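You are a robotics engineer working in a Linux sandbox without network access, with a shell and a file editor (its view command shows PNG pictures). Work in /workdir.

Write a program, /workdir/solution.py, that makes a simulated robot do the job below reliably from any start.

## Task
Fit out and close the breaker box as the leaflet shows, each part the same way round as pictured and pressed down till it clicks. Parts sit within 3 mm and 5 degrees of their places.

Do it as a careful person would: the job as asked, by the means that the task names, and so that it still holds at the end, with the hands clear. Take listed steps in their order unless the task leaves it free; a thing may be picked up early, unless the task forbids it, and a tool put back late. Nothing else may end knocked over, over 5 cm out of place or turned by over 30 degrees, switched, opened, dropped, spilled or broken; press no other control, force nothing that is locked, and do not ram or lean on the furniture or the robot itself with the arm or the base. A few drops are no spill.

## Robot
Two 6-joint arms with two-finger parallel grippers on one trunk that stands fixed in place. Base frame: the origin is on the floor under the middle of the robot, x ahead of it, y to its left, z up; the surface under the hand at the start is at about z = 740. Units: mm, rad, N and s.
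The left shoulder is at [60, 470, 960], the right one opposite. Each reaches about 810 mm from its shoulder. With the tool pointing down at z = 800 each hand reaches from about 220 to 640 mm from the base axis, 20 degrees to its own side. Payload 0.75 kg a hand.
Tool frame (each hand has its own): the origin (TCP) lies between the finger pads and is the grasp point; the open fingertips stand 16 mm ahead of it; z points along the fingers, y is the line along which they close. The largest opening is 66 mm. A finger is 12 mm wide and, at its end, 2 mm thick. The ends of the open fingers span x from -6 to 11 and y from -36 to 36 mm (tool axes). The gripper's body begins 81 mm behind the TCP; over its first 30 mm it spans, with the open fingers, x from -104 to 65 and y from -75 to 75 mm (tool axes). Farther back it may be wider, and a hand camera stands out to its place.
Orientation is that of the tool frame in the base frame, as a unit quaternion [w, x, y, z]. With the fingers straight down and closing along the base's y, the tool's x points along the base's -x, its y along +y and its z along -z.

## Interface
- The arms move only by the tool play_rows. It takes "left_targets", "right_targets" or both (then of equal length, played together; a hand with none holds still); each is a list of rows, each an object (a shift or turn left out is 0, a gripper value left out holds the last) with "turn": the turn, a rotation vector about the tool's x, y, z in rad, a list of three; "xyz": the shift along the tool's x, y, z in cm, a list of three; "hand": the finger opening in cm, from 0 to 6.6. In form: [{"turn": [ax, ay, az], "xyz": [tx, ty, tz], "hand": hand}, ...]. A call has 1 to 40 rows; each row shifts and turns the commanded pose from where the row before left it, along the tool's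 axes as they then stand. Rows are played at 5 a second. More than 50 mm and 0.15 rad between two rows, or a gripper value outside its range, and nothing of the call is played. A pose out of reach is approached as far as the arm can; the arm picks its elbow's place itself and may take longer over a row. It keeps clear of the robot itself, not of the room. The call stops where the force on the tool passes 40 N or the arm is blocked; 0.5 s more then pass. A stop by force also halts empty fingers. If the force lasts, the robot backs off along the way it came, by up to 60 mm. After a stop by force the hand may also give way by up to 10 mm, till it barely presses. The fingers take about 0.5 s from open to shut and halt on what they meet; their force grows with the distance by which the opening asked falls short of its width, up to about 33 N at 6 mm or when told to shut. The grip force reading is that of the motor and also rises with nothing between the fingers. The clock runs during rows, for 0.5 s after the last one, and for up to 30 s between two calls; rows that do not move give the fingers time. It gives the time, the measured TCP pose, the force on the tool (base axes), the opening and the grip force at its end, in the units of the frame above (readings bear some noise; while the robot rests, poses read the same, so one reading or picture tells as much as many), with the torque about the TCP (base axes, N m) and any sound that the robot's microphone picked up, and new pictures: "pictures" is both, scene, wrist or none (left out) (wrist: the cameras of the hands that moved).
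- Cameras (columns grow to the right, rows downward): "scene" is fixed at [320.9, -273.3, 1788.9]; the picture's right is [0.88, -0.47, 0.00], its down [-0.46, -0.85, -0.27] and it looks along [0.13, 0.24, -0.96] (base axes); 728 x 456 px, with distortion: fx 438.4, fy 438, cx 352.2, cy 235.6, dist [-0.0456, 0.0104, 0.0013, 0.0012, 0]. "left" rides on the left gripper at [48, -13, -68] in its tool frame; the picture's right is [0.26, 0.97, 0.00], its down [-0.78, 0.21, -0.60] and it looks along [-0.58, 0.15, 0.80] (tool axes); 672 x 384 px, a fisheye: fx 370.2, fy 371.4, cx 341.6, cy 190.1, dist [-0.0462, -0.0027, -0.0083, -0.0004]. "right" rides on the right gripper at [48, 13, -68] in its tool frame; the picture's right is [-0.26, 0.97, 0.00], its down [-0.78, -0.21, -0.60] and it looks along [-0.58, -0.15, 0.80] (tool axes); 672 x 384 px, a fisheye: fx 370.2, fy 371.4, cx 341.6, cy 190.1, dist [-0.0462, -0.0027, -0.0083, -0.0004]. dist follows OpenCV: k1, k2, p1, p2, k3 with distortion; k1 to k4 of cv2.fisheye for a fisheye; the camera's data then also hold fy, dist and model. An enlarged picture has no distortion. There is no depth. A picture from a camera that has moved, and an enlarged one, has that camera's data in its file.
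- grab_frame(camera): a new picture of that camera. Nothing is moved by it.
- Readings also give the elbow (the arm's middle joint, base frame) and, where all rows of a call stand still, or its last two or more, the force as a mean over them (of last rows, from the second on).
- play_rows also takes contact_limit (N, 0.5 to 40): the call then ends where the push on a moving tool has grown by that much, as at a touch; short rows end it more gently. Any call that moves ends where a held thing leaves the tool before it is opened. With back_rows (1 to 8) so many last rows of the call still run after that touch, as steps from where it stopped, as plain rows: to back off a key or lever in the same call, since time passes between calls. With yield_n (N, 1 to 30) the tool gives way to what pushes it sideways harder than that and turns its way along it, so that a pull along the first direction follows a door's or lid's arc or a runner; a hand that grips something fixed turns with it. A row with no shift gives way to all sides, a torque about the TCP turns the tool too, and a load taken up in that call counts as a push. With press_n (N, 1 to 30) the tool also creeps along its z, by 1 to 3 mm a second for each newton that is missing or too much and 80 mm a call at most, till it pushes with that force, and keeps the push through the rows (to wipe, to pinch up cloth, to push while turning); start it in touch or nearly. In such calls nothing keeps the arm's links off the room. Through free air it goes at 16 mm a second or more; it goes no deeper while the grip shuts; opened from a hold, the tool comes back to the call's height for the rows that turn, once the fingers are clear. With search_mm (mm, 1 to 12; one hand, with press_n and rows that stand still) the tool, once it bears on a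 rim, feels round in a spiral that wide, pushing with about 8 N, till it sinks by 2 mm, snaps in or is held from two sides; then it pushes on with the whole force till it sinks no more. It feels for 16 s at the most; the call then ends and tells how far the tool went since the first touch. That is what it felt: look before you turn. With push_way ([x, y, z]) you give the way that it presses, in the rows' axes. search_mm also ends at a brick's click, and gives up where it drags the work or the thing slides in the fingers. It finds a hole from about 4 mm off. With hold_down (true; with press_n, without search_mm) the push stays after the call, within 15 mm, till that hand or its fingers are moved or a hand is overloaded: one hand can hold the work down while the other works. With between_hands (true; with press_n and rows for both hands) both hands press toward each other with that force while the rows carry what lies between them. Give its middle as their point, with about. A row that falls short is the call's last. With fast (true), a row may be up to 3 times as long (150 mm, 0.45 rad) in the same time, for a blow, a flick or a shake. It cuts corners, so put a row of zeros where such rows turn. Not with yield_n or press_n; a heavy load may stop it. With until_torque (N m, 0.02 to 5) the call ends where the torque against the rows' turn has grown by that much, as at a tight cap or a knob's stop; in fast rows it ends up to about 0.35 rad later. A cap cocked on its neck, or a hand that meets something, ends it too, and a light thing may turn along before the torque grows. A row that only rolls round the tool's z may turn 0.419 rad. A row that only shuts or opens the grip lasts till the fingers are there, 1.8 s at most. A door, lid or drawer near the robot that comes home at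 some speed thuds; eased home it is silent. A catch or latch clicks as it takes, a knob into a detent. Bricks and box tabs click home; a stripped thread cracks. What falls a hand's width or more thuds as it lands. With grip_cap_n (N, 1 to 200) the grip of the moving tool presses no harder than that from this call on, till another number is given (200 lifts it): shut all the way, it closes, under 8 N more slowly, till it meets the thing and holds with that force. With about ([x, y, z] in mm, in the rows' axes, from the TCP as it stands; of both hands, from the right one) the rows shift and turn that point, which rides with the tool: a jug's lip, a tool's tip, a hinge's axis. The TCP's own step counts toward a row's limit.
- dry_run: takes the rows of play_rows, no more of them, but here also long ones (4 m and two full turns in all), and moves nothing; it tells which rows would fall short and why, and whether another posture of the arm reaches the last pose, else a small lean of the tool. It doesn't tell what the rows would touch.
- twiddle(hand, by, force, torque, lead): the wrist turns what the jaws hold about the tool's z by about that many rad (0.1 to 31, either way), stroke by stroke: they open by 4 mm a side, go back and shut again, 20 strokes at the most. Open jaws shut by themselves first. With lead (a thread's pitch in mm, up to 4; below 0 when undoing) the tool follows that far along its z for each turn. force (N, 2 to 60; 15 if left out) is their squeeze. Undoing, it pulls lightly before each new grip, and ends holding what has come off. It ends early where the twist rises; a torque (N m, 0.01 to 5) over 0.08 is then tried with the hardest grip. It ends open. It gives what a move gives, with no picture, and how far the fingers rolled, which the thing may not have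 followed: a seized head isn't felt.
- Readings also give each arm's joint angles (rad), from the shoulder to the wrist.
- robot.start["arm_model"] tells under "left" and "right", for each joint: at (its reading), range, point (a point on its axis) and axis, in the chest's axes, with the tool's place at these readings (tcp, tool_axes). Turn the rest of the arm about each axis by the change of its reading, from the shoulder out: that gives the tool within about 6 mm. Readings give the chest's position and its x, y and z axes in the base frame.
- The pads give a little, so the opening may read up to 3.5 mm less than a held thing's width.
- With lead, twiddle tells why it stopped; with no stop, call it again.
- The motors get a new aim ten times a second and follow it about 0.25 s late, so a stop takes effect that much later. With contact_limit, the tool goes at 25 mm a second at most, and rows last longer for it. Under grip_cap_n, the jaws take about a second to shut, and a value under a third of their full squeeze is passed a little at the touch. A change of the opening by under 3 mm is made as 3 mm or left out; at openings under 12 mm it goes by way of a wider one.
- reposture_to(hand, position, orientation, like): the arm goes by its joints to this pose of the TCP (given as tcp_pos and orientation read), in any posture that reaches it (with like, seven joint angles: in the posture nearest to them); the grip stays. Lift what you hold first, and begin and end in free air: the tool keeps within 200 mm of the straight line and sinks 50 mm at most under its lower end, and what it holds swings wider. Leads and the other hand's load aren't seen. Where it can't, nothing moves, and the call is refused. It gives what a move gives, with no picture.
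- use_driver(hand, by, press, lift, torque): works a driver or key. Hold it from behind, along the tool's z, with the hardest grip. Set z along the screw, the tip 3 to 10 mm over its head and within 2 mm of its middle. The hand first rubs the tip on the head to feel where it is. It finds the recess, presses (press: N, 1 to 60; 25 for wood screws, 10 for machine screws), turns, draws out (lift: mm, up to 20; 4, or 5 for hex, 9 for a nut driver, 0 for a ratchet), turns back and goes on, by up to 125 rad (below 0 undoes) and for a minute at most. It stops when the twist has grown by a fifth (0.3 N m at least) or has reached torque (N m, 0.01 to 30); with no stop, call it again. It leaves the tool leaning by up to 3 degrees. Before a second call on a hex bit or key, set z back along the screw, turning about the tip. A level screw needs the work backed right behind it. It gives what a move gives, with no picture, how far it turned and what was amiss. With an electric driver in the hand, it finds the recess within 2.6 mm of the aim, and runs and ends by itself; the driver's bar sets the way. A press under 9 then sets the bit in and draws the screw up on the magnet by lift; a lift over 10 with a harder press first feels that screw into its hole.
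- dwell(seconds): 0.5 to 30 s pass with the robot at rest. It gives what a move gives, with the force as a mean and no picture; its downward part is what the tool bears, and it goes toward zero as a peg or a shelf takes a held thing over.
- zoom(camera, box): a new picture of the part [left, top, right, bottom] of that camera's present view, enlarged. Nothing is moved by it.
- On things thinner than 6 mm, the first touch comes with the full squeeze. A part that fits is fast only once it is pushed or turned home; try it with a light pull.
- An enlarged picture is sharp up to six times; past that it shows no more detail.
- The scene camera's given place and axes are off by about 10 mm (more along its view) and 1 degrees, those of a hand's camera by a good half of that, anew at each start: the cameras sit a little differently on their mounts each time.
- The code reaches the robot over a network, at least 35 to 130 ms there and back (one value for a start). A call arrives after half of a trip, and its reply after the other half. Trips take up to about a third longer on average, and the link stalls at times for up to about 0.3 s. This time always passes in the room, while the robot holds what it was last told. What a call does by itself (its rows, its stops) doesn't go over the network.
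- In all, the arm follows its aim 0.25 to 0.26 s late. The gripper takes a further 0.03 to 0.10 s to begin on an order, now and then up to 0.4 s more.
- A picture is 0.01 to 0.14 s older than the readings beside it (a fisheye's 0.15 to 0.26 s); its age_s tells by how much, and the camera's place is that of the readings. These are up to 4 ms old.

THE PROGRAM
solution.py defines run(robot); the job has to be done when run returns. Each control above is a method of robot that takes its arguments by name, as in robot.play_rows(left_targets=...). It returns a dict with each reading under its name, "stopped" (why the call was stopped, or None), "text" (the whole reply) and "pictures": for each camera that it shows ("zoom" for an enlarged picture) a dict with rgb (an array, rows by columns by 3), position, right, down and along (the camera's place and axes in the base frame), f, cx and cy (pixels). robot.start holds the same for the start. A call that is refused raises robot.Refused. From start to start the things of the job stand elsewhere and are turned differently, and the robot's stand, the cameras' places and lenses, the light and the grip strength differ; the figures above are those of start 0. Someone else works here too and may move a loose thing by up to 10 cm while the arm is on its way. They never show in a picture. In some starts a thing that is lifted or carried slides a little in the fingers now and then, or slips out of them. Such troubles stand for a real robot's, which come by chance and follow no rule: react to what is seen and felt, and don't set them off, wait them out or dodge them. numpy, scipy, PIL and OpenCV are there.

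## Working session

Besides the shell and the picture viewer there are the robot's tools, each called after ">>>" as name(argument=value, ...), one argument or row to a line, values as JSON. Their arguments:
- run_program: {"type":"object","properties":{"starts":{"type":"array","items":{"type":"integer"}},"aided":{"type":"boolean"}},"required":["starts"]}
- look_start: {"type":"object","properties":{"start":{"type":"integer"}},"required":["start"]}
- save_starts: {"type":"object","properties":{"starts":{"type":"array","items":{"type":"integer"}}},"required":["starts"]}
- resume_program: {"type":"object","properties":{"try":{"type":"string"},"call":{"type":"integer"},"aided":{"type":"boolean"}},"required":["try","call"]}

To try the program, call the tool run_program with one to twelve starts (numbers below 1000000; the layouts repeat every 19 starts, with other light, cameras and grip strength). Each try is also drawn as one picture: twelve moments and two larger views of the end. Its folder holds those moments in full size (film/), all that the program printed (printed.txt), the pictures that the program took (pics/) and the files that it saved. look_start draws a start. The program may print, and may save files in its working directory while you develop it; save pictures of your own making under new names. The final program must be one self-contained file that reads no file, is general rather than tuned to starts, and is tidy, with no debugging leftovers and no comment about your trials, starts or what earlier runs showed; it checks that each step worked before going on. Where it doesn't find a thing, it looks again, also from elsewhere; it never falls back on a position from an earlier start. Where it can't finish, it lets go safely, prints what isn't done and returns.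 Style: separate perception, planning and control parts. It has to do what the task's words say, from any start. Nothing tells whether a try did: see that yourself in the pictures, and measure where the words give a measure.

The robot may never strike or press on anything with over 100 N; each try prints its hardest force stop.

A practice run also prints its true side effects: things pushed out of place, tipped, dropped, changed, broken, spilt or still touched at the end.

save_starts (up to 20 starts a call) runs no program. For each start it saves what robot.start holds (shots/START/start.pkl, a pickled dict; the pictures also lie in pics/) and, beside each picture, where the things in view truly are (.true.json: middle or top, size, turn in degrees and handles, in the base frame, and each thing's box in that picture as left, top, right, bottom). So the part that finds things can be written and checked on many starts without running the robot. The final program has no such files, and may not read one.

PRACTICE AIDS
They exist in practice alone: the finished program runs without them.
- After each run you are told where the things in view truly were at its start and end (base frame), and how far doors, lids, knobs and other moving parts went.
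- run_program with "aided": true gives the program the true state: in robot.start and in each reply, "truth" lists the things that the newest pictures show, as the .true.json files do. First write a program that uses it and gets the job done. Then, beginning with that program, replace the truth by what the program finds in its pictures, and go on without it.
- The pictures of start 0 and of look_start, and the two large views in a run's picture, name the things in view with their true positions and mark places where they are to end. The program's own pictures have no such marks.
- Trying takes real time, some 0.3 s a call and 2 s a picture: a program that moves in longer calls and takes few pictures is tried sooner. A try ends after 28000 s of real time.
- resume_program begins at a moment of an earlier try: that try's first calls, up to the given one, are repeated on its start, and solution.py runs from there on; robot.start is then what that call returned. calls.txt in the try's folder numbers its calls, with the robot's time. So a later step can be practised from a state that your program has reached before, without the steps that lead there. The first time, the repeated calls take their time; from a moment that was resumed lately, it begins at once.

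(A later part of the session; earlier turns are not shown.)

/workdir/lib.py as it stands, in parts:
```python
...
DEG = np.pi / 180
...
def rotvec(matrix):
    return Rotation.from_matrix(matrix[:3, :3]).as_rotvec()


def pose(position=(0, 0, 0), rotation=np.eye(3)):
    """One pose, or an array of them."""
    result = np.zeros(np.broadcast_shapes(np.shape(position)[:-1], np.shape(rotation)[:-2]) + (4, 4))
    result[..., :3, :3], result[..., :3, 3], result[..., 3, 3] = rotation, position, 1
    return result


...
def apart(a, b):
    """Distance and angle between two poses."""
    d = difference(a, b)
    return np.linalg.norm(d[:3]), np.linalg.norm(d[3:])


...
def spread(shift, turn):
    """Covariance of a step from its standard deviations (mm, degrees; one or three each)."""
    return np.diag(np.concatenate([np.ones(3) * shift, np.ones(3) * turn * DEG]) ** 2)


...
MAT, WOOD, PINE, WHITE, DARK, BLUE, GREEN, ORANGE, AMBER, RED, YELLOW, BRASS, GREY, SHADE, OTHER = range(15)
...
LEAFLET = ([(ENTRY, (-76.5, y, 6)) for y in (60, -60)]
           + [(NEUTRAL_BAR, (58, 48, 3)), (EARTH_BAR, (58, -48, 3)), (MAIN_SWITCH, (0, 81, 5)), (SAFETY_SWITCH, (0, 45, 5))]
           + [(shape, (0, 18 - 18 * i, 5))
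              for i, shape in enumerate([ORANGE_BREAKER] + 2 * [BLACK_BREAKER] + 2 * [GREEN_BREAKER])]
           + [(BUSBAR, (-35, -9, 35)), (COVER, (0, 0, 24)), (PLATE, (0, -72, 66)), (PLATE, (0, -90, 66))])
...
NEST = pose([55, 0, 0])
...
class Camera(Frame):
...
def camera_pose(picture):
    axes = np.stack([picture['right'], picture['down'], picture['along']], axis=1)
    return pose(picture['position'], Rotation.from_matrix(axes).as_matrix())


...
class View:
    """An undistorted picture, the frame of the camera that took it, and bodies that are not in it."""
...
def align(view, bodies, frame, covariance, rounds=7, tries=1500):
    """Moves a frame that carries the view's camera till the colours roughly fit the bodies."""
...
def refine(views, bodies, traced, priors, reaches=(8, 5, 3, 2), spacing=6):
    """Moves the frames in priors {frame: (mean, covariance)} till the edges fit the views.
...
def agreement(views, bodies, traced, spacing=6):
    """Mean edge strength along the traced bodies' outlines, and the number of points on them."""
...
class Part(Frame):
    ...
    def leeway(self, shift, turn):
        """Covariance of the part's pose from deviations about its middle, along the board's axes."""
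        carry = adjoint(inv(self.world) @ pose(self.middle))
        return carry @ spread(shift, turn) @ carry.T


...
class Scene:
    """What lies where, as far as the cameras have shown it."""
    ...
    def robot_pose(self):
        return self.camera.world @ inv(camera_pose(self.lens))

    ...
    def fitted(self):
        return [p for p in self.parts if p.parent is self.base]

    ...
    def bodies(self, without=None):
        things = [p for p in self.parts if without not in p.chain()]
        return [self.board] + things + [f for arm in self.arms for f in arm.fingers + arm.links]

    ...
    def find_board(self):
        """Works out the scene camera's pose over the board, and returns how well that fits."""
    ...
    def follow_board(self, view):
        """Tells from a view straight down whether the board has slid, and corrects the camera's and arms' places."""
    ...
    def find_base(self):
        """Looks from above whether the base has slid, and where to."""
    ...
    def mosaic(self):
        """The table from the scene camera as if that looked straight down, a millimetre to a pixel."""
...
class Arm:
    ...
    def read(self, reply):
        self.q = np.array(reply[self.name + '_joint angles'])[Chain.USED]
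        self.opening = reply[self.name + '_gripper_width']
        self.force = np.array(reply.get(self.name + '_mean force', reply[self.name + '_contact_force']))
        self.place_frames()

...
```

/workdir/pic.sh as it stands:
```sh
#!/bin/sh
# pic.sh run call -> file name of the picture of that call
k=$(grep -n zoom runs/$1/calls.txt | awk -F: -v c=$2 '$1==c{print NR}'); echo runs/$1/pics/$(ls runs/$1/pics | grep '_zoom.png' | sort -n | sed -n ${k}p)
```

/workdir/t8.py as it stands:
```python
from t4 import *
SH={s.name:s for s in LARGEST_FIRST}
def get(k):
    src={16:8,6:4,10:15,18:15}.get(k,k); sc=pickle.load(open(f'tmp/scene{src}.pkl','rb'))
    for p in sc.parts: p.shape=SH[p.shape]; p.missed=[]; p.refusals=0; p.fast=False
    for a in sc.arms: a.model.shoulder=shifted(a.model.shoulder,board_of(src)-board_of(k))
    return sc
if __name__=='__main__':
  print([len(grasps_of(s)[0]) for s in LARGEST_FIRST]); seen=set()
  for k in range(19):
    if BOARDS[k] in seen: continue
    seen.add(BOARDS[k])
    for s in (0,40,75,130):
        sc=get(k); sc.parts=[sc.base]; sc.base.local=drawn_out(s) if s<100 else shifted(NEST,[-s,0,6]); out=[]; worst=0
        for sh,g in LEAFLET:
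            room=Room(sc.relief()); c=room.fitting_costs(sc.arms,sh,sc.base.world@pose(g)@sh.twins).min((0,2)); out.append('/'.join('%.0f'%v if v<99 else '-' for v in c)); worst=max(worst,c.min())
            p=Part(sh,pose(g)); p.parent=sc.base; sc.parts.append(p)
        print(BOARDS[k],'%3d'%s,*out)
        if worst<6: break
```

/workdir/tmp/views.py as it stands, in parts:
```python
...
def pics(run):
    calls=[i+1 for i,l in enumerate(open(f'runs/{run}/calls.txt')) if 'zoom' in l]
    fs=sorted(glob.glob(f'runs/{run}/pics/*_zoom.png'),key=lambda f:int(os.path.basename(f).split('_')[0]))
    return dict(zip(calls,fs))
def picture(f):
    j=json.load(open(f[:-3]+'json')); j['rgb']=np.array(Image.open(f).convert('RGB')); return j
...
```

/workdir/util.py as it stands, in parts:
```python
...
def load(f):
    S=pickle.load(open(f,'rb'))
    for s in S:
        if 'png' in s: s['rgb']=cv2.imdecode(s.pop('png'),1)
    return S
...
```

>>> run_program(
  starts=[302,303,304,305,306,307,308,309,310,311],
  aided=false,
)

```text
start 302: the program ran to its end; ended at 1689 s after 1141 calls; force stops 0; side effects: none; picture: runs/062_start302/film.png
truly, at the start (base frame, mm): neutral bar middle [369.0, -163.0, 750.0], turned -83.0 degrees; earth bar middle [480.0, -230.0, 763.0], turned -90.0 degrees; cable entry middle [365.0, -98.0, 751.0], turned -164.0 degrees; cable entry middle [418.0, -180.0, 757.0], turned -90.0 degrees; red-lever main switch middle [669.0, 374.0, 766.0], turned 50.0 degrees; blue-lever safety switch middle [722.0, 274.0, 763.0], turned 0.0 degrees; orange-lever breaker middle [475.0, 350.0, 783.0], turned -90.0 degrees; black-lever breaker middle [475.0, 450.0, 783.0], turned -90.0 degrees; black-lever breaker middle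 [475.0, 300.0, 783.0], turned -90.0 degrees; green-lever breaker middle [475.0, 400.0, 783.0], turned -90.0 degrees; green-lever breaker middle [475.0, 250.0, 783.0], turned -90.0 degrees; comb busbar middle [428.0, 70.0, 763.0], turned -90.0 degrees; front cover middle [610.0, -210.0, 778.0], turned -90.0 degrees; blanking plate middle [418.0, -255.0, 754.0], turned -90.0 degrees; blanking plate middle [424.0, -349.0, 750.0], turned 85.0 degrees; breaker box board middle [540.0, 70.0, 748.0], turned -90.0 degrees
truly, at the end (base frame, mm): neutral bar middle [655.0, 117.0, 766.0], turned -90.0 degrees; earth bar middle [655.0, 21.0, 766.0], turned -90.0 degrees; cable entry middle [521.0, 9.0, 763.0], turned 90.0 degrees; cable entry middle [521.0, 129.0, 763.0], turned -90.0 degrees; red-lever main switch middle [597.0, 150.0, 790.0], turned -90.0 degrees; blue-lever safety switch middle [597.0, 114.0, 790.0], turned -90.0 degrees; orange-lever breaker middle [597.0, 87.0, 790.0], turned -90.0 degrees; black-lever breaker middle [597.0, 51.0, 790.0], turned -90.0 degrees; black-lever breaker middle [597.0, 69.0, 790.0], turned -90.0 degrees; green-lever breaker middle [597.0, 15.0, 790.0], turned -90.0 degrees; green-lever breaker middle [597.0, 33.0, 790.0], turned -90.0 degrees; comb busbar middle [562.0, 60.0, 799.0], turned -89.0 degrees; front cover middle [597.0, 69.0, 802.0], turned -90.0 degrees; blanking plate middle [597.0, -3.0, 820.0], turned 90.0 degrees; blanking plate middle [597.0, -21.0, 820.0], turned -90.0 degrees; brown carton left bottom flap middle [433.0, -825.0, 748.0], turned to 0.0 degrees (shut 90.0, open 0.0)
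truly, parts that move: brown carton left bottom flap turns from 90 (shut) to 0 (open) degrees: 0 at the start, 0 to 0 on the way, 0 at the end
Setback: the left arm was stopped: stopped in row 10 (left hand): the held thing left the tool; the commanded pose is now the measured one
Setback: there is no hold on the safety switch
Setback: there is no hold on the safety switch
Setback: the left arm was stopped: stopped in row 1 (left hand): the held thing left the tool; the commanded pose is now the measured one
The breaker box is fitted out and closed.

start 303: the program ran to its end; ended at 1659 s after 1089 calls; force stops 1, the hardest at 40 N; side effects: none; picture: runs/062_start303/film.png
truly, at the start (base frame, mm): neutral bar middle [430.0, -185.0, 763.0], turned -90.0 degrees; earth bar middle [430.0, -280.0, 763.0], turned -90.0 degrees; cable entry middle [379.0, -141.0, 755.0], turned 128.0 degrees; cable entry middle [316.0, -141.0, 752.0], turned -36.0 degrees; red-lever main switch middle [588.0, 307.0, 766.0], turned -94.0 degrees; blue-lever safety switch middle [565.0, 235.0, 783.0], turned -90.0 degrees; orange-lever breaker middle [425.0, 300.0, 783.0], turned -90.0 degrees; black-lever breaker middle [425.0, 400.0, 783.0], turned -90.0 degrees; black-lever breaker middle [425.0, 250.0, 783.0], turned -90.0 degrees; green-lever breaker middle [425.0, 350.0, 783.0], turned -90.0 degrees; green-lever breaker middle [425.0, 200.0, 783.0], turned -90.0 degrees; comb busbar middle [378.0, 20.0, 763.0], turned -90.0 degrees; front cover middle [560.0, -260.0, 778.0], turned -90.0 degrees; blanking plate middle [368.0, -305.0, 754.0], turned -90.0 degrees; blanking plate middle [396.0, -392.0, 754.0], turned 20.0 degrees; breaker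 box board middle [490.0, 20.0, 748.0], turned -90.0 degrees
truly, at the end (base frame, mm): neutral bar middle [604.0, 67.0, 766.0], turned -89.0 degrees; earth bar middle [604.0, -29.0, 766.0], turned -91.0 degrees; cable entry middle [470.0, -41.0, 763.0], turned 91.0 degrees; cable entry middle [470.0, 79.0, 763.0], turned 89.0 degrees; red-lever main switch middle [546.0, 100.0, 790.0], turned -89.0 degrees; blue-lever safety switch middle [546.0, 64.0, 789.0], turned -90.0 degrees; orange-lever breaker middle [546.0, 37.0, 789.0], turned -90.0 degrees; black-lever breaker middle [546.0, 1.0, 790.0], turned -90.0 degrees; black-lever breaker middle [546.0, 19.0, 790.0], turned -89.0 degrees; green-lever breaker middle [546.0, -17.0, 790.0], turned -90.0 degrees; green-lever breaker middle [546.0, -35.0, 790.0], turned -91.0 degrees; comb busbar middle [511.0, 10.0, 799.0], turned -90.0 degrees; front cover middle [546.0, 19.0, 802.0], turned -90.0 degrees; blanking plate middle [546.0, -53.0, 820.0], turned 90.0 degrees; blanking plate middle [546.0, -71.0, 820.0], turned -89.0 degrees; brown carton left bottom flap middle [383.0, -875.0, 748.0], turned to 0.0 degrees (shut 90.0, open 0.0)
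truly, parts that move: brown carton left bottom flap turns from 90 (shut) to 0 (open) degrees: 0 at the start, 0 to 0 on the way, 0 at the end
The breaker box is fitted out and closed.

start 304: the program ran to its end; ended at 1684 s after 1174 calls; force stops 0; side effects: none; picture: runs/062_start304/film.png
truly, at the start (base frame, mm): neutral bar middle [430.0, -235.0, 763.0], turned -90.0 degrees; earth bar middle [430.0, -330.0, 763.0], turned -90.0 degrees; cable entry middle [353.0, -189.0, 755.0], turned -87.0 degrees; cable entry middle [368.0, -280.0, 757.0], turned -90.0 degrees; red-lever main switch middle [662.0, 293.0, 764.0], turned 0.0 degrees; blue-lever safety switch middle [642.0, 190.0, 766.0], turned 5.0 degrees; orange-lever breaker middle [425.0, 250.0, 783.0], turned -90.0 degrees; black-lever breaker middle [425.0, 350.0, 783.0], turned -90.0 degrees; black-lever breaker middle [425.0, 200.0, 783.0], turned -90.0 degrees; green-lever breaker middle [425.0, 300.0, 783.0], turned -90.0 degrees; green-lever breaker middle [425.0, 150.0, 783.0], turned -90.0 degrees; comb busbar middle [389.0, -89.0, 755.0], turned 6.0 degrees; front cover middle [560.0, -310.0, 778.0], turned -90.0 degrees; blanking plate middle [434.0, -187.0, 754.0], turned 91.0 degrees; blanking plate middle [368.0, -405.0, 754.0], turned -90.0 degrees; breaker box board middle [490.0, -30.0, 748.0], turned -90.0 degrees
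truly, at the end (base frame, mm): neutral bar middle [604.0, 19.0, 766.0], turned -89.0 degrees; earth bar middle [604.0, -77.0, 766.0], turned 90.0 degrees; cable entry middle [470.0, -89.0, 763.0], turned 90.0 degrees; cable entry middle [469.0, 31.0, 763.0], turned -90.0 degrees; red-lever main switch middle [546.0, 52.0, 790.0], turned -90.0 degrees; blue-lever safety switch middle [546.0, 16.0, 790.0], turned -90.0 degrees; orange-lever breaker middle [546.0, -11.0, 790.0], turned -90.0 degrees; black-lever breaker middle [546.0, -29.0, 790.0], turned -91.0 degrees; black-lever breaker middle [546.0, -47.0, 790.0], turned -90.0 degrees; green-lever breaker middle [546.0, -83.0, 790.0], turned -90.0 degrees; green-lever breaker middle [546.0, -65.0, 790.0], turned -90.0 degrees; comb busbar middle [511.0, -38.0, 799.0], turned -90.0 degrees; front cover middle [546.0, -29.0, 802.0], turned -90.0 degrees; blanking plate middle [546.0, -119.0, 820.0], turned 90.0 degrees; blanking plate middle [546.0, -101.0, 820.0], turned 90.0 degrees; brown carton left bottom flap middle [383.0, -925.0, 748.0], turned to 0.0 degrees (shut 90.0, open 0.0)
truly, parts that move: brown carton left bottom flap turns from 90 (shut) to 0 (open) degrees: 0 at the start, 0 to 0 on the way, 0 at the end
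Setback: the right arm was stopped: stopped in row 7 (right hand): the held thing left the tool; the commanded pose is now the measured one
The breaker box is fitted out and closed.

start 305: the program ran to its end; ended at 1711 s after 1135 calls; force stops 1, the hardest at 40 N; side effects: none; picture: runs/062_start305/film.png
truly, at the start (base frame, mm): neutral bar middle [480.0, -185.0, 763.0], turned -90.0 degrees; earth bar middle [480.0, -280.0, 763.0], turned -90.0 degrees; cable entry middle [418.0, -165.0, 757.0], turned -90.0 degrees; cable entry middle [375.0, -41.0, 753.0], turned -163.0 degrees; red-lever main switch middle [615.0, 365.0, 783.0], turned -90.0 degrees; blue-lever safety switch middle [667.0, 286.0, 766.0], turned 29.0 degrees; orange-lever breaker middle [475.0, 300.0, 783.0], turned -90.0 degrees; black-lever breaker middle [475.0, 400.0, 783.0], turned -90.0 degrees; black-lever breaker middle [475.0, 250.0, 783.0], turned -90.0 degrees; green-lever breaker middle [475.0, 350.0, 783.0], turned -90.0 degrees; green-lever breaker middle [475.0, 200.0, 783.0], turned -90.0 degrees; comb busbar middle [428.0, 20.0, 763.0], turned -90.0 degrees; front cover middle [610.0, -260.0, 778.0], turned -90.0 degrees; blanking plate middle [367.0, -291.0, 746.0], turned 173.0 degrees; blanking plate middle [401.0, -365.0, 754.0], turned 41.0 degrees; breaker box board middle [540.0, 20.0, 748.0], turned -90.0 degrees
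truly, at the end (base frame, mm): neutral bar middle [654.0, 67.0, 766.0], turned -89.0 degrees; earth bar middle [654.0, -29.0, 766.0], turned 90.0 degrees; cable entry middle [520.0, 79.0, 763.0], turned -90.0 degrees; cable entry middle [520.0, -41.0, 763.0], turned -90.0 degrees; red-lever main switch middle [596.0, 100.0, 790.0], turned -90.0 degrees; blue-lever safety switch middle [596.0, 64.0, 789.0], turned -89.0 degrees; orange-lever breaker middle [596.0, 37.0, 790.0], turned -90.0 degrees; black-lever breaker middle [596.0, 1.0, 790.0], turned -90.0 degrees; black-lever breaker middle [596.0, 19.0, 790.0], turned -90.0 degrees; green-lever breaker middle [596.0, -35.0, 790.0], turned -90.0 degrees; green-lever breaker middle [596.0, -17.0, 790.0], turned -90.0 degrees; comb busbar middle [561.0, 10.0, 799.0], turned -89.0 degrees; front cover middle [596.0, 19.0, 802.0], turned -90.0 degrees; blanking plate middle [596.0, -71.0, 820.0], turned -90.0 degrees; blanking plate middle [596.0, -53.0, 820.0], turned -89.0 degrees; brown carton left bottom flap middle [433.0, -875.0, 748.0], turned to 0.0 degrees (shut 90.0, open 0.0)
truly, parts that move: brown carton left bottom flap turns from 90 (shut) to 0 (open) degrees: 0 at the start, 0 to 0 on the way, 0 at the end
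Setback: there is no hold on the earth bar
The breaker box is fitted out and closed.

start 306: the program ran to its end; ended at 1372 s after 924 calls; force stops 0; side effects: none; picture: runs/062_start306/film.png
truly, at the start (base frame, mm): neutral bar middle [331.0, -188.0, 754.0], turned -26.0 degrees; earth bar middle [380.0, -330.0, 763.0], turned -90.0 degrees; cable entry middle [343.0, -301.0, 755.0], turned 138.0 degrees; cable entry middle [286.0, -302.0, 755.0], turned 13.0 degrees; red-lever main switch middle [515.0, 315.0, 783.0], turned -90.0 degrees; blue-lever safety switch middle [612.0, 195.0, 764.0], turned 0.0 degrees; orange-lever breaker middle [375.0, 250.0, 783.0], turned -90.0 degrees; black-lever breaker middle [375.0, 350.0, 783.0], turned -90.0 degrees; black-lever breaker middle [375.0, 200.0, 783.0], turned -90.0 degrees; green-lever breaker middle [375.0, 300.0, 783.0], turned -90.0 degrees; green-lever breaker middle [375.0, 150.0, 783.0], turned -90.0 degrees; comb busbar middle [328.0, -30.0, 763.0], turned -90.0 degrees; front cover middle [510.0, -310.0, 778.0], turned -90.0 degrees; blanking plate middle [318.0, -355.0, 754.0], turned -90.0 degrees; blanking plate middle [349.0, -422.0, 754.0], turned -172.0 degrees; breaker box board middle [440.0, -30.0, 748.0], turned -90.0 degrees
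truly, at the end (base frame, mm): neutral bar middle [554.0, 19.0, 766.0], turned -90.0 degrees; earth bar middle [554.0, -77.0, 766.0], turned 90.0 degrees; cable entry middle [420.0, -89.0, 763.0], turned -90.0 degrees; cable entry middle [420.0, 31.0, 763.0], turned 90.0 degrees; red-lever main switch middle [496.0, 52.0, 790.0], turned -91.0 degrees; blue-lever safety switch middle [496.0, 16.0, 790.0], turned -91.0 degrees; orange-lever breaker middle [496.0, -11.0, 790.0], turned -91.0 degrees; black-lever breaker middle [496.0, -47.0, 790.0], turned -90.0 degrees; black-lever breaker middle [496.0, -29.0, 790.0], turned -90.0 degrees; green-lever breaker middle [496.0, -83.0, 790.0], turned -90.0 degrees; green-lever breaker middle [496.0, -65.0, 790.0], turned -90.0 degrees; comb busbar middle [461.0, -38.0, 799.0], turned -91.0 degrees; front cover middle [496.0, -29.0, 802.0], turned -90.0 degrees; blanking plate middle [496.0, -119.0, 820.0], turned 90.0 degrees; blanking plate middle [496.0, -101.0, 820.0], turned 90.0 degrees; blue work t-shirt middle [472.0, 563.0, 787.0], its own corners (two of the hem, then the upper outer ends) [[464.0, 657.0, 747.0], [492.0, 553.0, 746.0], [343.0, 643.0, 756.0], [532.0, 632.0, 745.0]], the middle of its top edge [440.0, 452.0, 748.0], 12% lying open
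The breaker box is fitted out and closed.

start 307: the program ran to its end; ended at 3290 s after 2583 calls; force stops 0; side effects: none; picture: runs/062_start307/film.png
truly, at the start (base frame, mm): neutral bar middle [321.0, -77.0, 750.0], turned -88.0 degrees; earth bar middle [430.0, -330.0, 763.0], turned -90.0 degrees; cable entry middle [368.0, -215.0, 757.0], turned -90.0 degrees; cable entry middle [424.0, -183.0, 755.0], turned 176.0 degrees; red-lever main switch middle [660.0, 320.0, 764.0], turned 0.0 degrees; blue-lever safety switch middle [667.0, 135.0, 763.0], turned 0.0 degrees; orange-lever breaker middle [425.0, 250.0, 783.0], turned -90.0 degrees; black-lever breaker middle [425.0, 350.0, 783.0], turned -90.0 degrees; black-lever breaker middle [425.0, 200.0, 783.0], turned -90.0 degrees; green-lever breaker middle [425.0, 300.0, 783.0], turned -90.0 degrees; green-lever breaker middle [425.0, 150.0, 783.0], turned -90.0 degrees; comb busbar middle [378.0, -30.0, 763.0], turned -90.0 degrees; front cover middle [560.0, -310.0, 778.0], turned -90.0 degrees; blanking plate middle [368.0, -355.0, 754.0], turned -90.0 degrees; blanking plate middle [428.0, -417.0, 754.0], turned -123.0 degrees; breaker box board middle [490.0, -30.0, 748.0], turned -90.0 degrees
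truly, at the end (base frame, mm): neutral bar middle [605.0, 20.0, 766.0], turned -90.0 degrees; earth bar middle [605.0, -76.0, 766.0], turned 90.0 degrees; cable entry middle [470.0, 32.0, 763.0], turned -90.0 degrees; cable entry middle [471.0, -88.0, 763.0], turned 91.0 degrees; red-lever main switch middle [547.0, 53.0, 789.0], turned -90.0 degrees; blue-lever safety switch middle [547.0, 18.0, 789.0], turned -90.0 degrees; orange-lever breaker middle [547.0, -10.0, 789.0], turned -90.0 degrees; black-lever breaker middle [547.0, -28.0, 790.0], turned -90.0 degrees; black-lever breaker middle [547.0, -46.0, 790.0], turned -90.0 degrees; green-lever breaker middle [427.0, 301.0, 783.0], turned -90.0 degrees; green-lever breaker middle [547.0, -64.0, 790.0], turned -90.0 degrees; comb busbar middle [381.0, -28.0, 763.0], turned -90.0 degrees; front cover middle [562.0, -309.0, 778.0], turned -90.0 degrees; blanking plate middle [370.0, -354.0, 754.0], turned -90.0 degrees; blanking plate middle [430.0, -416.0, 754.0], turned -123.0 degrees; brown carton left bottom flap middle [383.0, -925.0, 748.0], turned to 0.0 degrees (shut 90.0, open 0.0)
truly, parts that move: brown carton left bottom flap turns from 90 (shut) to 0 (open) degrees: 0 at the start, 0 to 0 on the way, 0 at the end
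Setback: the left arm was stopped: stopped in row 6 (left hand): the held thing left the tool; the commanded pose is now the measured one
Setback: the base does not go where it should
Setback: the base does not go where it should
Setback: the base does not go where it should
Setback: the base does not go where it should
Setback: the base does not go where it should
Setback: the base does not go where it should
Setback: the base does not go where it should
Setback: the base does not go where it should
Setback: the base does not go where it should
Setback: the base does not go where it should
Setback: the base does not go where it should
Setback: the base does not go where it should
Giving up: too many setbacks.
Setback: the base does not go where it should
Setback: the base does not go where it should
Setback: the base does not go where it should
Setback: the base does not go where it should
Setback: the base does not go where it should
Setback: the base does not go where it should
Setback: the base does not go where it should
Setback: the base does not go where it should
Setback: the base does not go where it should
Setback: the base does not go where it should
Setback: the base does not go where it should
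Setback: the base does not go where it should
Not done: fitting the green breaker, fitting the busbar, fitting the cover, fitting the blanking plate, fitting the blanking plate, tidying up

start 308: the program ran to its end; ended at 1203 s after 821 calls; force stops 0; side effects: none; picture: runs/062_start308/film.png
truly, at the start (base frame, mm): neutral bar middle [380.0, -135.0, 763.0], turned -90.0 degrees; earth bar middle [380.0, -230.0, 763.0], turned -90.0 degrees; cable entry middle [318.0, -115.0, 757.0], turned -90.0 degrees; cable entry middle [318.0, -180.0, 757.0], turned -90.0 degrees; red-lever main switch middle [589.0, 411.0, 766.0], turned -14.0 degrees; blue-lever safety switch middle [580.0, 299.0, 766.0], turned 47.0 degrees; orange-lever breaker middle [375.0, 350.0, 783.0], turned -90.0 degrees; black-lever breaker middle [375.0, 450.0, 783.0], turned -90.0 degrees; black-lever breaker middle [375.0, 300.0, 783.0], turned -90.0 degrees; green-lever breaker middle [375.0, 400.0, 783.0], turned -90.0 degrees; green-lever breaker middle [375.0, 250.0, 783.0], turned -90.0 degrees; comb busbar middle [328.0, 70.0, 763.0], turned -90.0 degrees; front cover middle [567.0, -268.0, 776.0], turned -95.0 degrees; blanking plate middle [318.0, -255.0, 754.0], turned -90.0 degrees; blanking plate middle [289.0, -330.0, 754.0], turned -15.0 degrees; breaker box board middle [440.0, 70.0, 748.0], turned -90.0 degrees
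truly, at the end (base frame, mm): neutral bar middle [552.0, 119.0, 766.0], turned -90.0 degrees; earth bar middle [552.0, 23.0, 766.0], turned 91.0 degrees; cable entry middle [418.0, 131.0, 763.0], turned -90.0 degrees; cable entry middle [418.0, 11.0, 763.0], turned 90.0 degrees; red-lever main switch middle [494.0, 152.0, 790.0], turned -90.0 degrees; blue-lever safety switch middle [494.0, 116.0, 790.0], turned -90.0 degrees; orange-lever breaker middle [494.0, 89.0, 790.0], turned -90.0 degrees; black-lever breaker middle [494.0, 53.0, 790.0], turned -91.0 degrees; black-lever breaker middle [494.0, 71.0, 790.0], turned -90.0 degrees; green-lever breaker middle [494.0, 17.0, 790.0], turned -90.0 degrees; green-lever breaker middle [494.0, 35.0, 790.0], turned -90.0 degrees; comb busbar middle [459.0, 62.0, 799.0], turned -90.0 degrees; front cover middle [494.0, 71.0, 802.0], turned -90.0 degrees; blanking plate middle [494.0, -19.0, 820.0], turned -90.0 degrees; blanking plate middle [494.0, -1.0, 820.0], turned -90.0 degrees; brown carton left bottom flap middle [333.0, -825.0, 748.0], turned to 0.0 degrees (shut 90.0, open 0.0)
truly, parts that move: brown carton left bottom flap turns from 90 (shut) to 0 (open) degrees: 0 at the start, 0 to 0 on the way, 0 at the end
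Setback: the fingers did not take hold as planned
The breaker box is fitted out and closed.

start 309: the program ran to its end; ended at 1638 s after 1029 calls; force stops 1, the hardest at 40 N; side effects: none; picture: runs/062_start309/film.png
truly, at the start (base frame, mm): neutral bar middle [480.0, -185.0, 763.0], turned -90.0 degrees; earth bar middle [491.0, -258.0, 754.0], turned -167.0 degrees; cable entry middle [418.0, -165.0, 757.0], turned -90.0 degrees; cable entry middle [368.0, -146.0, 752.0], turned 56.0 degrees; red-lever main switch middle [615.0, 365.0, 783.0], turned -90.0 degrees; blue-lever safety switch middle [712.0, 250.0, 764.0], turned 5.0 degrees; orange-lever breaker middle [475.0, 300.0, 783.0], turned -90.0 degrees; black-lever breaker middle [475.0, 400.0, 783.0], turned -90.0 degrees; black-lever breaker middle [475.0, 250.0, 783.0], turned -90.0 degrees; green-lever breaker middle [475.0, 350.0, 783.0], turned -90.0 degrees; green-lever breaker middle [475.0, 200.0, 783.0], turned -90.0 degrees; comb busbar middle [428.0, 20.0, 763.0], turned -90.0 degrees; front cover middle [610.0, -260.0, 778.0], turned -90.0 degrees; blanking plate middle [418.0, -305.0, 754.0], turned -90.0 degrees; blanking plate middle [369.0, -374.0, 751.0], turned 58.0 degrees; breaker box board middle [540.0, 20.0, 748.0], turned -90.0 degrees
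truly, at the end (base frame, mm): neutral bar middle [654.0, 67.0, 766.0], turned -89.0 degrees; earth bar middle [654.0, -29.0, 766.0], turned 91.0 degrees; cable entry middle [520.0, 79.0, 763.0], turned -91.0 degrees; cable entry middle [520.0, -41.0, 763.0], turned -90.0 degrees; red-lever main switch middle [596.0, 100.0, 789.0], turned -90.0 degrees; blue-lever safety switch middle [596.0, 65.0, 789.0], turned -90.0 degrees; orange-lever breaker middle [596.0, 37.0, 790.0], turned -90.0 degrees; black-lever breaker middle [596.0, 1.0, 790.0], turned -91.0 degrees; black-lever breaker middle [596.0, 19.0, 790.0], turned -91.0 degrees; green-lever breaker middle [596.0, -35.0, 790.0], turned -91.0 degrees; green-lever breaker middle [596.0, -17.0, 790.0], turned -91.0 degrees; comb busbar middle [561.0, 10.0, 799.0], turned -90.0 degrees; front cover middle [596.0, 19.0, 802.0], turned -90.0 degrees; blanking plate middle [596.0, -53.0, 820.0], turned 90.0 degrees; blanking plate middle [596.0, -71.0, 820.0], turned -90.0 degrees; brown carton left bottom flap middle [433.0, -875.0, 748.0], turned to 0.0 degrees (shut 90.0, open 0.0)
truly, parts that move: brown carton left bottom flap turns from 90 (shut) to 0 (open) degrees: 0 at the start, 0 to 0 on the way, 0 at the end
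The breaker box is fitted out and closed.

start 310: the program ran to its end; ended at 1031 s after 726 calls; force stops 0; side effects: none; picture: runs/062_start310/film.png
truly, at the start (base frame, mm): neutral bar middle [380.0, -135.0, 763.0], turned -90.0 degrees; earth bar middle [380.0, -230.0, 763.0], turned -90.0 degrees; cable entry middle [318.0, -115.0, 757.0], turned -90.0 degrees; cable entry middle [318.0, -180.0, 757.0], turned -90.0 degrees; red-lever main switch middle [515.0, 415.0, 783.0], turned -90.0 degrees; blue-lever safety switch middle [578.0, 324.0, 766.0], turned -8.0 degrees; orange-lever breaker middle [375.0, 350.0, 783.0], turned -90.0 degrees; black-lever breaker middle [375.0, 450.0, 783.0], turned -90.0 degrees; black-lever breaker middle [375.0, 300.0, 783.0], turned -90.0 degrees; green-lever breaker middle [375.0, 400.0, 783.0], turned -90.0 degrees; green-lever breaker middle [375.0, 250.0, 783.0], turned -90.0 degrees; comb busbar middle [328.0, 70.0, 763.0], turned -90.0 degrees; front cover middle [510.0, -210.0, 778.0], turned -90.0 degrees; blanking plate middle [318.0, -255.0, 754.0], turned -90.0 degrees; blanking plate middle [306.0, -337.0, 754.0], turned -123.0 degrees; breaker box board middle [440.0, 70.0, 748.0], turned -90.0 degrees
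truly, at the end (base frame, mm): neutral bar middle [554.0, 118.0, 766.0], turned -90.0 degrees; earth bar middle [554.0, 22.0, 766.0], turned 90.0 degrees; cable entry middle [420.0, 130.0, 763.0], turned -90.0 degrees; cable entry middle [419.0, 10.0, 763.0], turned 90.0 degrees; red-lever main switch middle [496.0, 151.0, 790.0], turned -90.0 degrees; blue-lever safety switch middle [496.0, 115.0, 790.0], turned -91.0 degrees; orange-lever breaker middle [496.0, 88.0, 790.0], turned -90.0 degrees; black-lever breaker middle [496.0, 70.0, 790.0], turned -90.0 degrees; black-lever breaker middle [496.0, 52.0, 790.0], turned -90.0 degrees; green-lever breaker middle [496.0, 16.0, 790.0], turned -90.0 degrees; green-lever breaker middle [496.0, 34.0, 790.0], turned -90.0 degrees; comb busbar middle [460.0, 61.0, 799.0], turned -90.0 degrees; front cover middle [496.0, 70.0, 802.0], turned -90.0 degrees; blanking plate middle [496.0, -2.0, 820.0], turned 90.0 degrees; blanking plate middle [496.0, -20.0, 820.0], turned 90.0 degrees; brown carton left bottom flap middle [333.0, -825.0, 748.0], turned to 0.0 degrees (shut 90.0, open 0.0)
truly, parts that move: brown carton left bottom flap turns from 90 (shut) to 0 (open) degrees: 0 at the start, 0 to 0 on the way, 0 at the end
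The breaker box is fitted out and closed.

start 311: the program ran to its end; ended at 1341 s after 979 calls; force stops 0; side effects: none; picture: runs/062_start311/film.png
truly, at the start (base frame, mm): neutral bar middle [380.0, -285.0, 763.0], turned -90.0 degrees; earth bar middle [380.0, -380.0, 763.0], turned -90.0 degrees; cable entry middle [318.0, -265.0, 757.0], turned -90.0 degrees; cable entry middle [318.0, -330.0, 757.0], turned -90.0 degrees; red-lever main switch middle [542.0, 244.0, 786.0], turned -32.0 degrees; blue-lever safety switch middle [583.0, 130.0, 766.0], turned 35.0 degrees; orange-lever breaker middle [375.0, 200.0, 783.0], turned -90.0 degrees; black-lever breaker middle [375.0, 300.0, 783.0], turned -90.0 degrees; black-lever breaker middle [375.0, 150.0, 783.0], turned -90.0 degrees; green-lever breaker middle [375.0, 250.0, 783.0], turned -90.0 degrees; green-lever breaker middle [375.0, 100.0, 783.0], turned -90.0 degrees; comb busbar middle [329.0, -80.0, 763.0], turned -90.0 degrees; front cover middle [510.0, -360.0, 778.0], turned -90.0 degrees; blanking plate middle [318.0, -405.0, 754.0], turned -90.0 degrees; blanking plate middle [342.0, -496.0, 752.0], turned -61.0 degrees; breaker box board middle [440.0, -80.0, 748.0], turned -90.0 degrees
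truly, at the end (base frame, mm): neutral bar middle [553.0, -33.0, 766.0], turned -91.0 degrees; earth bar middle [553.0, -129.0, 766.0], turned 90.0 degrees; cable entry middle [418.0, -21.0, 763.0], turned -90.0 degrees; cable entry middle [418.0, -141.0, 763.0], turned -90.0 degrees; red-lever main switch middle [495.0, 0.0, 789.0], turned -90.0 degrees; blue-lever safety switch middle [495.0, -36.0, 790.0], turned -90.0 degrees; orange-lever breaker middle [495.0, -63.0, 790.0], turned -90.0 degrees; black-lever breaker middle [495.0, -99.0, 790.0], turned -90.0 degrees; black-lever breaker middle [495.0, -81.0, 790.0], turned -90.0 degrees; green-lever breaker middle [495.0, -117.0, 790.0], turned -90.0 degrees; green-lever breaker middle [495.0, -135.0, 790.0], turned -90.0 degrees; comb busbar middle [459.0, -90.0, 799.0], turned -90.0 degrees; front cover middle [495.0, -81.0, 802.0], turned -90.0 degrees; blanking plate middle [495.0, -153.0, 820.0], turned 89.0 degrees; blanking plate middle [494.0, -171.0, 820.0], turned 90.0 degrees; red tape gun middle [454.0, -781.0, 769.0], turned 10.0 degrees
Setback: the cable entry is not where it was
Setback: the left arm was stopped: stopped in row 5 (left hand): the held thing left the tool; the commanded pose is now the measured one
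Setback: the left arm was stopped: stopped in row 6 (left hand): the held thing left the tool; the commanded pose is now the measured one
Setback: the right arm was stopped: stopped in row 15 (right hand): the held thing left the tool; the commanded pose is now the measured one
Setback: the right arm was stopped: stopped in row 4 (right hand): the held thing left the tool; the commanded pose is now the measured one
Setback: the blanking plate does not go home
The breaker box is fitted out and closed.
```

View /workdir/runs/062_start307/film.png

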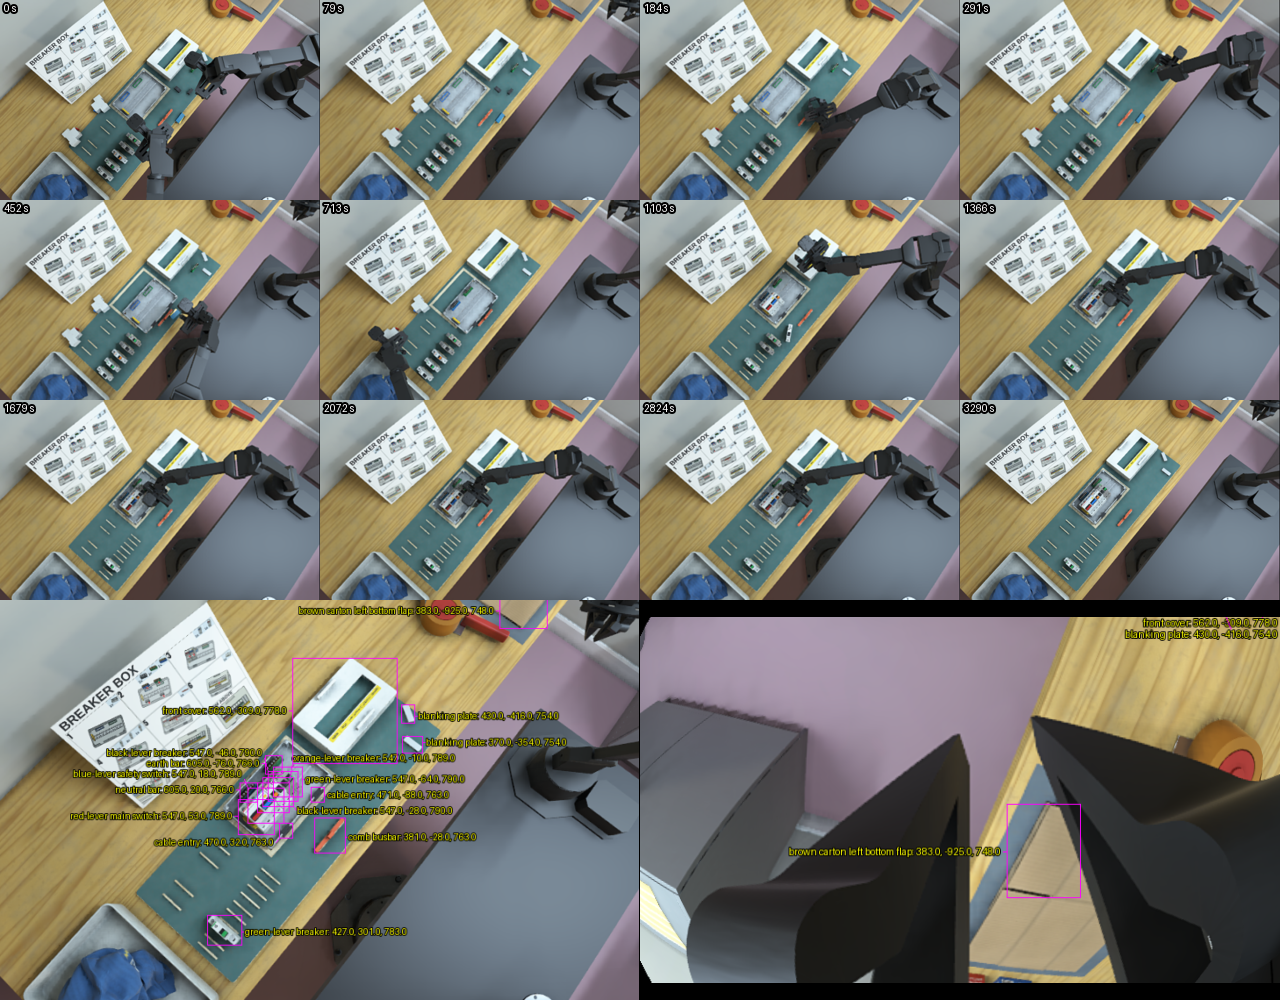

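```bash
cd /workdir && ls runs/062_start307/pics | wc -l; head -5 runs/062_start307/calls.txt | cut -c1-200; grep -n "left the tool" runs/062_start307/calls.txt | cut -c1-200; ls tmp/*.py | tr '\n' ' '; cat rp.py | head -60
```

```text
1228
1 8.6 s play_rows
2 11.6 s play_rows
3 12.4 s reposture_to
4 21.1 s play_rows
5 23.9 s play_rows
tmp/blind.py tmp/brd.py tmp/bus.py tmp/bus2.py tmp/c.py tmp/c261.py tmp/cal.py tmp/cams.py tmp/d1.py tmp/d2.py tmp/d3.py tmp/dims.py tmp/e.py tmp/e1.py tmp/e2.py tmp/e3.py tmp/exp.py tmp/exp191.py tmp/fb.py tmp/final.py tmp/final_check.py tmp/fing.py tmp/g.py tmp/held.py tmp/hook.py tmp/hook191.py tmp/hook277.py tmp/hook_bus.py tmp/hooktopple.py tmp/ins.py tmp/k.py tmp/kind.py tmp/lay.py tmp/lib019.py tmp/lost.py tmp/mg.py tmp/ortho.py tmp/pattern.py tmp/ph.py tmp/pitch.py tmp/pl.py tmp/pops.py tmp/prop.py tmp/prop2.py tmp/r277.py tmp/rail.py tmp/rest.py tmp/rest2.py tmp/slip.py tmp/solution_dev.py tmp/st.py tmp/t5.py tmp/t6.py tmp/t9b.py tmp/views.py tmp/vis.py tmp/way.py tmp/wr.py tmp/x.py tmp/y.py # replay helpers
from t8 import *
import os
def snap(run,n):
    p=callpic(run,n); S=pickle.load(open(f'runs/{run}/s{n:04d}.pkl','rb')); cam=Camera(S['cam']); cam.tint=S['tint']
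    parts=[Part(SH[s],w) for s,w,_ in S['parts']]
    for q,t in zip(parts,S['parts']): q.fixed=t[2]
    own=[a for a in S['arms'] if a[2]]
    if not own: return None
    T,o,_=own[0]; F=[Frame(T@pose(Y*s*o/2),None,finger_solids(s)) for s in(-1,1)]
    return View(p,cam),parts,[BOARD]+parts+F,T
BOARD=Frame(pose(),None,board_solids())
def snaps(run): return sorted(int(f[1:5]) for f in os.listdir('runs/'+run) if f[0]=='s' and f.endswith('.pkl') and f[1].isdigit())
```

```bash
cd /workdir && ls runs/062_start307/pics | head -12; cat > tmp/r307.py <<'E'
exec(open('tmp/views.py').read())
run=sys.argv[1]; P=pics(run); ks=sorted(P)
cams={k:json.load(open(P[k][:-3]+'json')) for k in ks}
if len(sys.argv)==2:
    T=[l.split()[1] for l in open(f'runs/{run}/calls.txt')]
    print(' '.join(f"{k}:{'S' if c['position'][2]>1500 else 'h'}{round(c['f']/100)}" + (f'({T[k-1]})' if i%15==0 else '') for i,(k,c) in enumerate(cams.items()) if k<20 or 640<k<1150))
E
python3 - 062_start307 < tmp/r307.py
```

```text
000_left.json
000_left.png
000_right.json
000_right.png
000_scene.json
000_scene.png
009_zoom.json
009_zoom.png
010_zoom.json
010_zoom.png
011_zoom.json
011_zoom.png
7:S5(24.8) 8:S12 9:S11 10:S10 11:S15 12:S14 13:S13 14:S15 15:S16 16:S15 17:S14 18:S13 19:S12 641:h3 645:h3 653:S12 655:h3 666:S5 667:S12 675:h3 688:h3 689:S12(1028.2) 697:h3 706:h3 710:h3 726:h3 734:h3 739:h3 743:h3 750:S12 752:h3 763:S5 764:S12 772:h3 780:h3 784:h3 801:h3(1236.8) 810:h3 816:h3 820:h3 832:S5 833:S12 838:h3 846:h3 850:h3 855:h3 868:S5 869:S12 874:h3 887:h3 888:S12 892:h3(1341.6) 903:h3 904:S12 908:h3 920:h3 927:S15 928:S14 929:S13 930:S15 931:S16 932:S15 933:S14 934:S13 935:S12 936:S5 937:S12(1389.5) 942:h3 954:h3 955:S12 959:h3 973:h3 974:S12 978:h3 990:h3 997:S15 998:S14 999:S13 1000:S15 1001:S16 1002:S15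 1003:S14(1470.6) 1004:S13 1005:S12 1006:S5 1007:S12 1012:h3 1023:h3 1024:S12 1027:h3 1039:h3 1040:S12 1044:h3 1055:h3 1062:S15 1063:S14 1064:S13(1547.8) 1065:S15 1066:S16 1067:S15 1068:S14 1069:S13 1070:S12 1071:S5 1072:S12 1077:h3 1089:h3 1090:S12 1093:h3 1108:h3 1109:S12 1113:h3(1599.2) 1127:h3 1134:S15 1135:S14 1136:S13 1137:S15 1138:S16 1139:S15 1140:S14 1141:S13 1142:S12 1143:S12 1144:S28 1145:S30 1146:S29 1147:S29(1633.8) 1148:S5 1149:S12
```

```bash
cd /workdir && cat > tmp/replay.py <<'E'
exec(open('tmp/views.py').read())
import lib
def tr(*a):
    if str(a[0]).strip() in SHOW: print(*[f'{x:.2f}' if isinstance(x,(float,np.floating)) else x for x in a if not isinstance(x,(Part,View))])
lib.trace=tr; SHOW={'board','board?','base?'}
class Tape:
    def __init__(s,run):
        s.P=pics(run); s.ks=sorted(s.P); s.start={'pictures':{'scene':picture(f'runs/{run}/pics/000_scene.png')}}; s.i=0
    def seek(s,k): s.i=s.ks.index(k)
    def zoom(s,**kw): s.i+=1; return {'pictures':{'zoom':picture(s.P[s.ks[s.i-1]])}}
def fit_lines(sc,n):
    for shape,place in LEAFLET[:n]:
        p=Part(shape,pose(place)); p.parent=sc.base; sc.parts.append(p)
E
cat > tmp/r307.py <<'E'
exec(open('tmp/replay.py').read())
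t=Tape('062_start307'); sc=Scene(t); sc.find_board(); t.seek(11); sc.follow_board(sc.mosaic()); sc.find_base(); print(sc.base.local[:3,3],NEST[:3,3])
fit_lines(sc,10)
for k in (927,997,1062):
    t.seek(k); print(sc.follow_board(sc.mosaic())); sc.base.local=NEST; sc.find_base(); print(sc.base.local[:3,3],apart(sc.base.local,NEST))
for k in (888,904,937,955,974):
    t.seek(k); sc.base.local=NEST; sc.find_base(); print(sc.base.local[:3,3],apart(sc.base.local,NEST))
E
python3 - < tmp/r307.py
```

```text
board 0.24 0.25 0.26 0.27 0.44
  board? 0.40 0.40 [ 0.32  0.01 -0.01] 0.03
  base? 0.46 0.43 [ 0.11  0.23 -0.04]
[55.  0.  0.] [55.  0.  0.]
  board? 0.46 0.48 [ 0.1  -0.48 -0.02] 0.08
False
  base? 0.46 0.43 [ 0.67  0.67 -0.03]
[55.  0.  0.] (np.float64(0.0), np.float64(0.0))
  board? 0.45 0.48 [ 0.   -0.53 -0.02] 0.08
False
  base? 0.46 0.43 [ 0.82  0.96 -0.04]
[55.  0.  0.] (np.float64(0.0), np.float64(0.0))
  board? 0.45 0.48 [-0.08 -0.57 -0.02] 0.07
False
  base? 0.45 0.42 [ 1.    1.27 -0.02]
[55.  0.  0.] (np.float64(0.0), np.float64(0.0))
  base? 0.37 0.34 [ 0.6   0.49 -0.03]
[55.  0.  0.] (np.float64(0.0), np.float64(0.0))
  base? 0.37 0.35 [ 0.68  0.59 -0.03]
[55.  0.  0.] (np.float64(0.0), np.float64(0.0))
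  base? 0.46 0.43 [ 0.67  0.68 -0.03]
[55.  0.  0.] (np.float64(0.0), np.float64(0.0))
  base? 0.37 0.35 [ 0.78  0.83 -0.03]
[55.  0.  0.] (np.float64(0.0), np.float64(0.0))
  base? 0.37 0.35 [ 0.85  0.92 -0.04]
[55.  0.  0.] (np.float64(0.0), np.float64(0.0))
```

```bash
cd /workdir && sed -n '/^def align/,/^def /p;/^def apart/,/^def /p' lib.py; grep -n "def overlay\|def draw\|def show" dev.py util.py; cat > tmp/r307b.py <<'E'
exec(open('tmp/replay.py').read())
t=Tape('062_start307'); sc=Scene(t); sc.find_board(); fit_lines(sc,10); base=sc.base
for k in (874,887,892,903,920,954,973,990):
    p=picture(t.P[k]); cam=Camera(sc.robot_pose@camera_pose(p)); v=View(p,cam); base.local=NEST; bodies=sc.bodies()
    align(v,bodies,cam,spread(15,4))
    traced=[sc.board,base]+[q for q in sc.fitted() if q.shape.material==WHITE]
    refine([v],bodies,traced,{cam:(cam.local,spread(10,3))},(24,12,8,5,3,2))
    a0=agreement([v],bodies,traced)
    refine([v],bodies,traced,{cam:(cam.local,spread(2,0.7)),base:(NEST,9*base.leeway((0.8,0.8,0.15),(0.1,0.15,0.4)))},(36,12,8,5,3,2))
    print(k,a0,agreement([v],bodies,traced),agreement([v],bodies,[sc.board]),base.local[:3,3],rotvec(base.local)/DEG,apart(base.local,NEST)[1]/DEG)
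E
python3 - < tmp/r307b.py; ./pic.sh 062_start307 887
```

```text
def apart(a, b):
    """Distance and angle between two poses."""
    d = difference(a, b)
    return np.linalg.norm(d[:3]), np.linalg.norm(d[3:])


def between(a, b, share):
def align(view, bodies, frame, covariance, rounds=7, tries=1500):
    """Moves a frame that carries the view's camera till the colours roughly fit the bodies."""
    rng = np.random.default_rng(0)
    placed, grid = view.placed(bodies), view.grid(4)
    pixels = grid[::2, ::2].reshape(-1, 2)
    hit, depth, _ = view.cast(placed, pixels)
    materials = np.array([OTHER if frame in bodies[p[0]].chain() else p[1].material
                          for p in placed] + [OTHER])[hit]
    present = [m for m in np.unique(materials) if m not in (OTHER, BRASS, DARK, GREY)]
    if not present:
        return
    chosen = [rng.permutation(np.flatnonzero(materials == m)) for m in present]
    chosen = np.concatenate([c[:int(3 * np.sqrt(len(c)))] for c in chosen])
    layer = np.searchsorted(present, materials[chosen])
    mount = inv(frame.world) @ view.camera.world
    points = apply(mount, view.rays(pixels[chosen]) * depth[chosen, None])
    maps = [view.likeness(m, grid) for m in present]
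    mean, scatter, stiffness = np.zeros(6), covariance * 1.5, np.linalg.inv(covariance)
    for _ in range(rounds):
        steps = rng.multivariate_normal(mean, scatter, tries)
        moved = (points - steps[:, None, :3]) @ Rotation.from_rotvec(steps[:, 3:]).as_matrix()
        at = view.pixels(apply(inv(mount), moved)) / 4
        blur = np.clip(0.15 * np.median(at.std(0)), 0.6, 5)
        stack = np.array([cv2.GaussianBlur(m, (0, 0), blur) for m in maps])
        u, v = (np.clip(at[..., i] + 0.5, 0, stack.shape[2 - i] - 1).astype(int) for i in (0, 1))
        score = stack[layer, v, u].mean(1) - 0.001 * ((steps @ stiffness) * steps).sum(1)
        best = steps[np.argsort(-score)[:tries // 50]]
        mean, scatter = best[:10].mean(0), np.cov(best.T) + 0.08 * scatter
    frame.local = nudged(frame.local, mean)


def refine(views, bodies, traced, priors, reaches=(8, 5, 3, 2), spacing=6):
dev.py:22:def overlay(view,bodies,traced=None,spacing=5,flip=True):
util.py:7:def show(ims,out='tmp/m.png',cols=2,scale=1):
util.py:26:def overlay(view,bodies,traced=None,scale=1,spacing=4,flip=False):
board 0.24 0.25 0.26 0.27 0.44
874 (np.float64(0.09157074013460043), 1348) (np.float64(0.0964937330113252), 1337) (np.float64(0.11316590972740319), 684) [54.27 -0.61 -0.09] [ 0.03 -0.01 -0.32] 0.321946092605614
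887 (np.float64(0.11437373775491551), 1336) (np.float64(0.11685536116262729), 1328) (np.float64(0.14264615285329132), 676) [54.62  0.14  0.01] [ 0.    0.04 -0.04] 0.05185330678938345
892 (np.float64(0.043360792705806256), 1336) (np.float64(0.0459592765708273), 1329) (np.float64(0.014697779198569252), 582) [54.97 -0.33 -0.06] [-0.01 -0.15  0.16] 0.21834561304125596
903 (np.float64(0.19034642144801173), 1274) (np.float64(0.18819236000995077), 1268) (np.float64(0.10085554633364555), 587) [54.97  0.74  0.09] [ 0.16  0.16 -0.  ] 0.2252596686972767
920 (np.float64(0.18701868428709792), 1254) (np.float64(0.18616617224938772), 1255) (np.float64(0.10309702281274254), 593) [54.98  0.16  0.05] [ 0.08  0.03 -0.07] 0.10740619036946546
954 (np.float64(0.12094035007977015), 1289) (np.float64(0.12319096262679456), 1283) (np.float64(0.1545570825720821), 655) [54.2   0.06 -0.22] [ 0.07 -0.3  -0.2 ] 0.3725401869465311
973 (np.float64(0.19180262034231457), 1267) (np.float64(0.18997787401368105), 1266) (np.float64(0.10144507872118798), 583) [55.04  0.03  0.  ] [ 0.07 -0.07  0.02] 0.10010476870513328
990 (np.float64(0.18599085890692996), 1272) (np.float64(0.18698435899181454), 1266) (np.float64(0.10382082663113232), 590) [55.01  0.73  0.11] [ 0.13  0.21 -0.01] 0.24852286738478463
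runs/062_start307/pics/942_zoom.png
```

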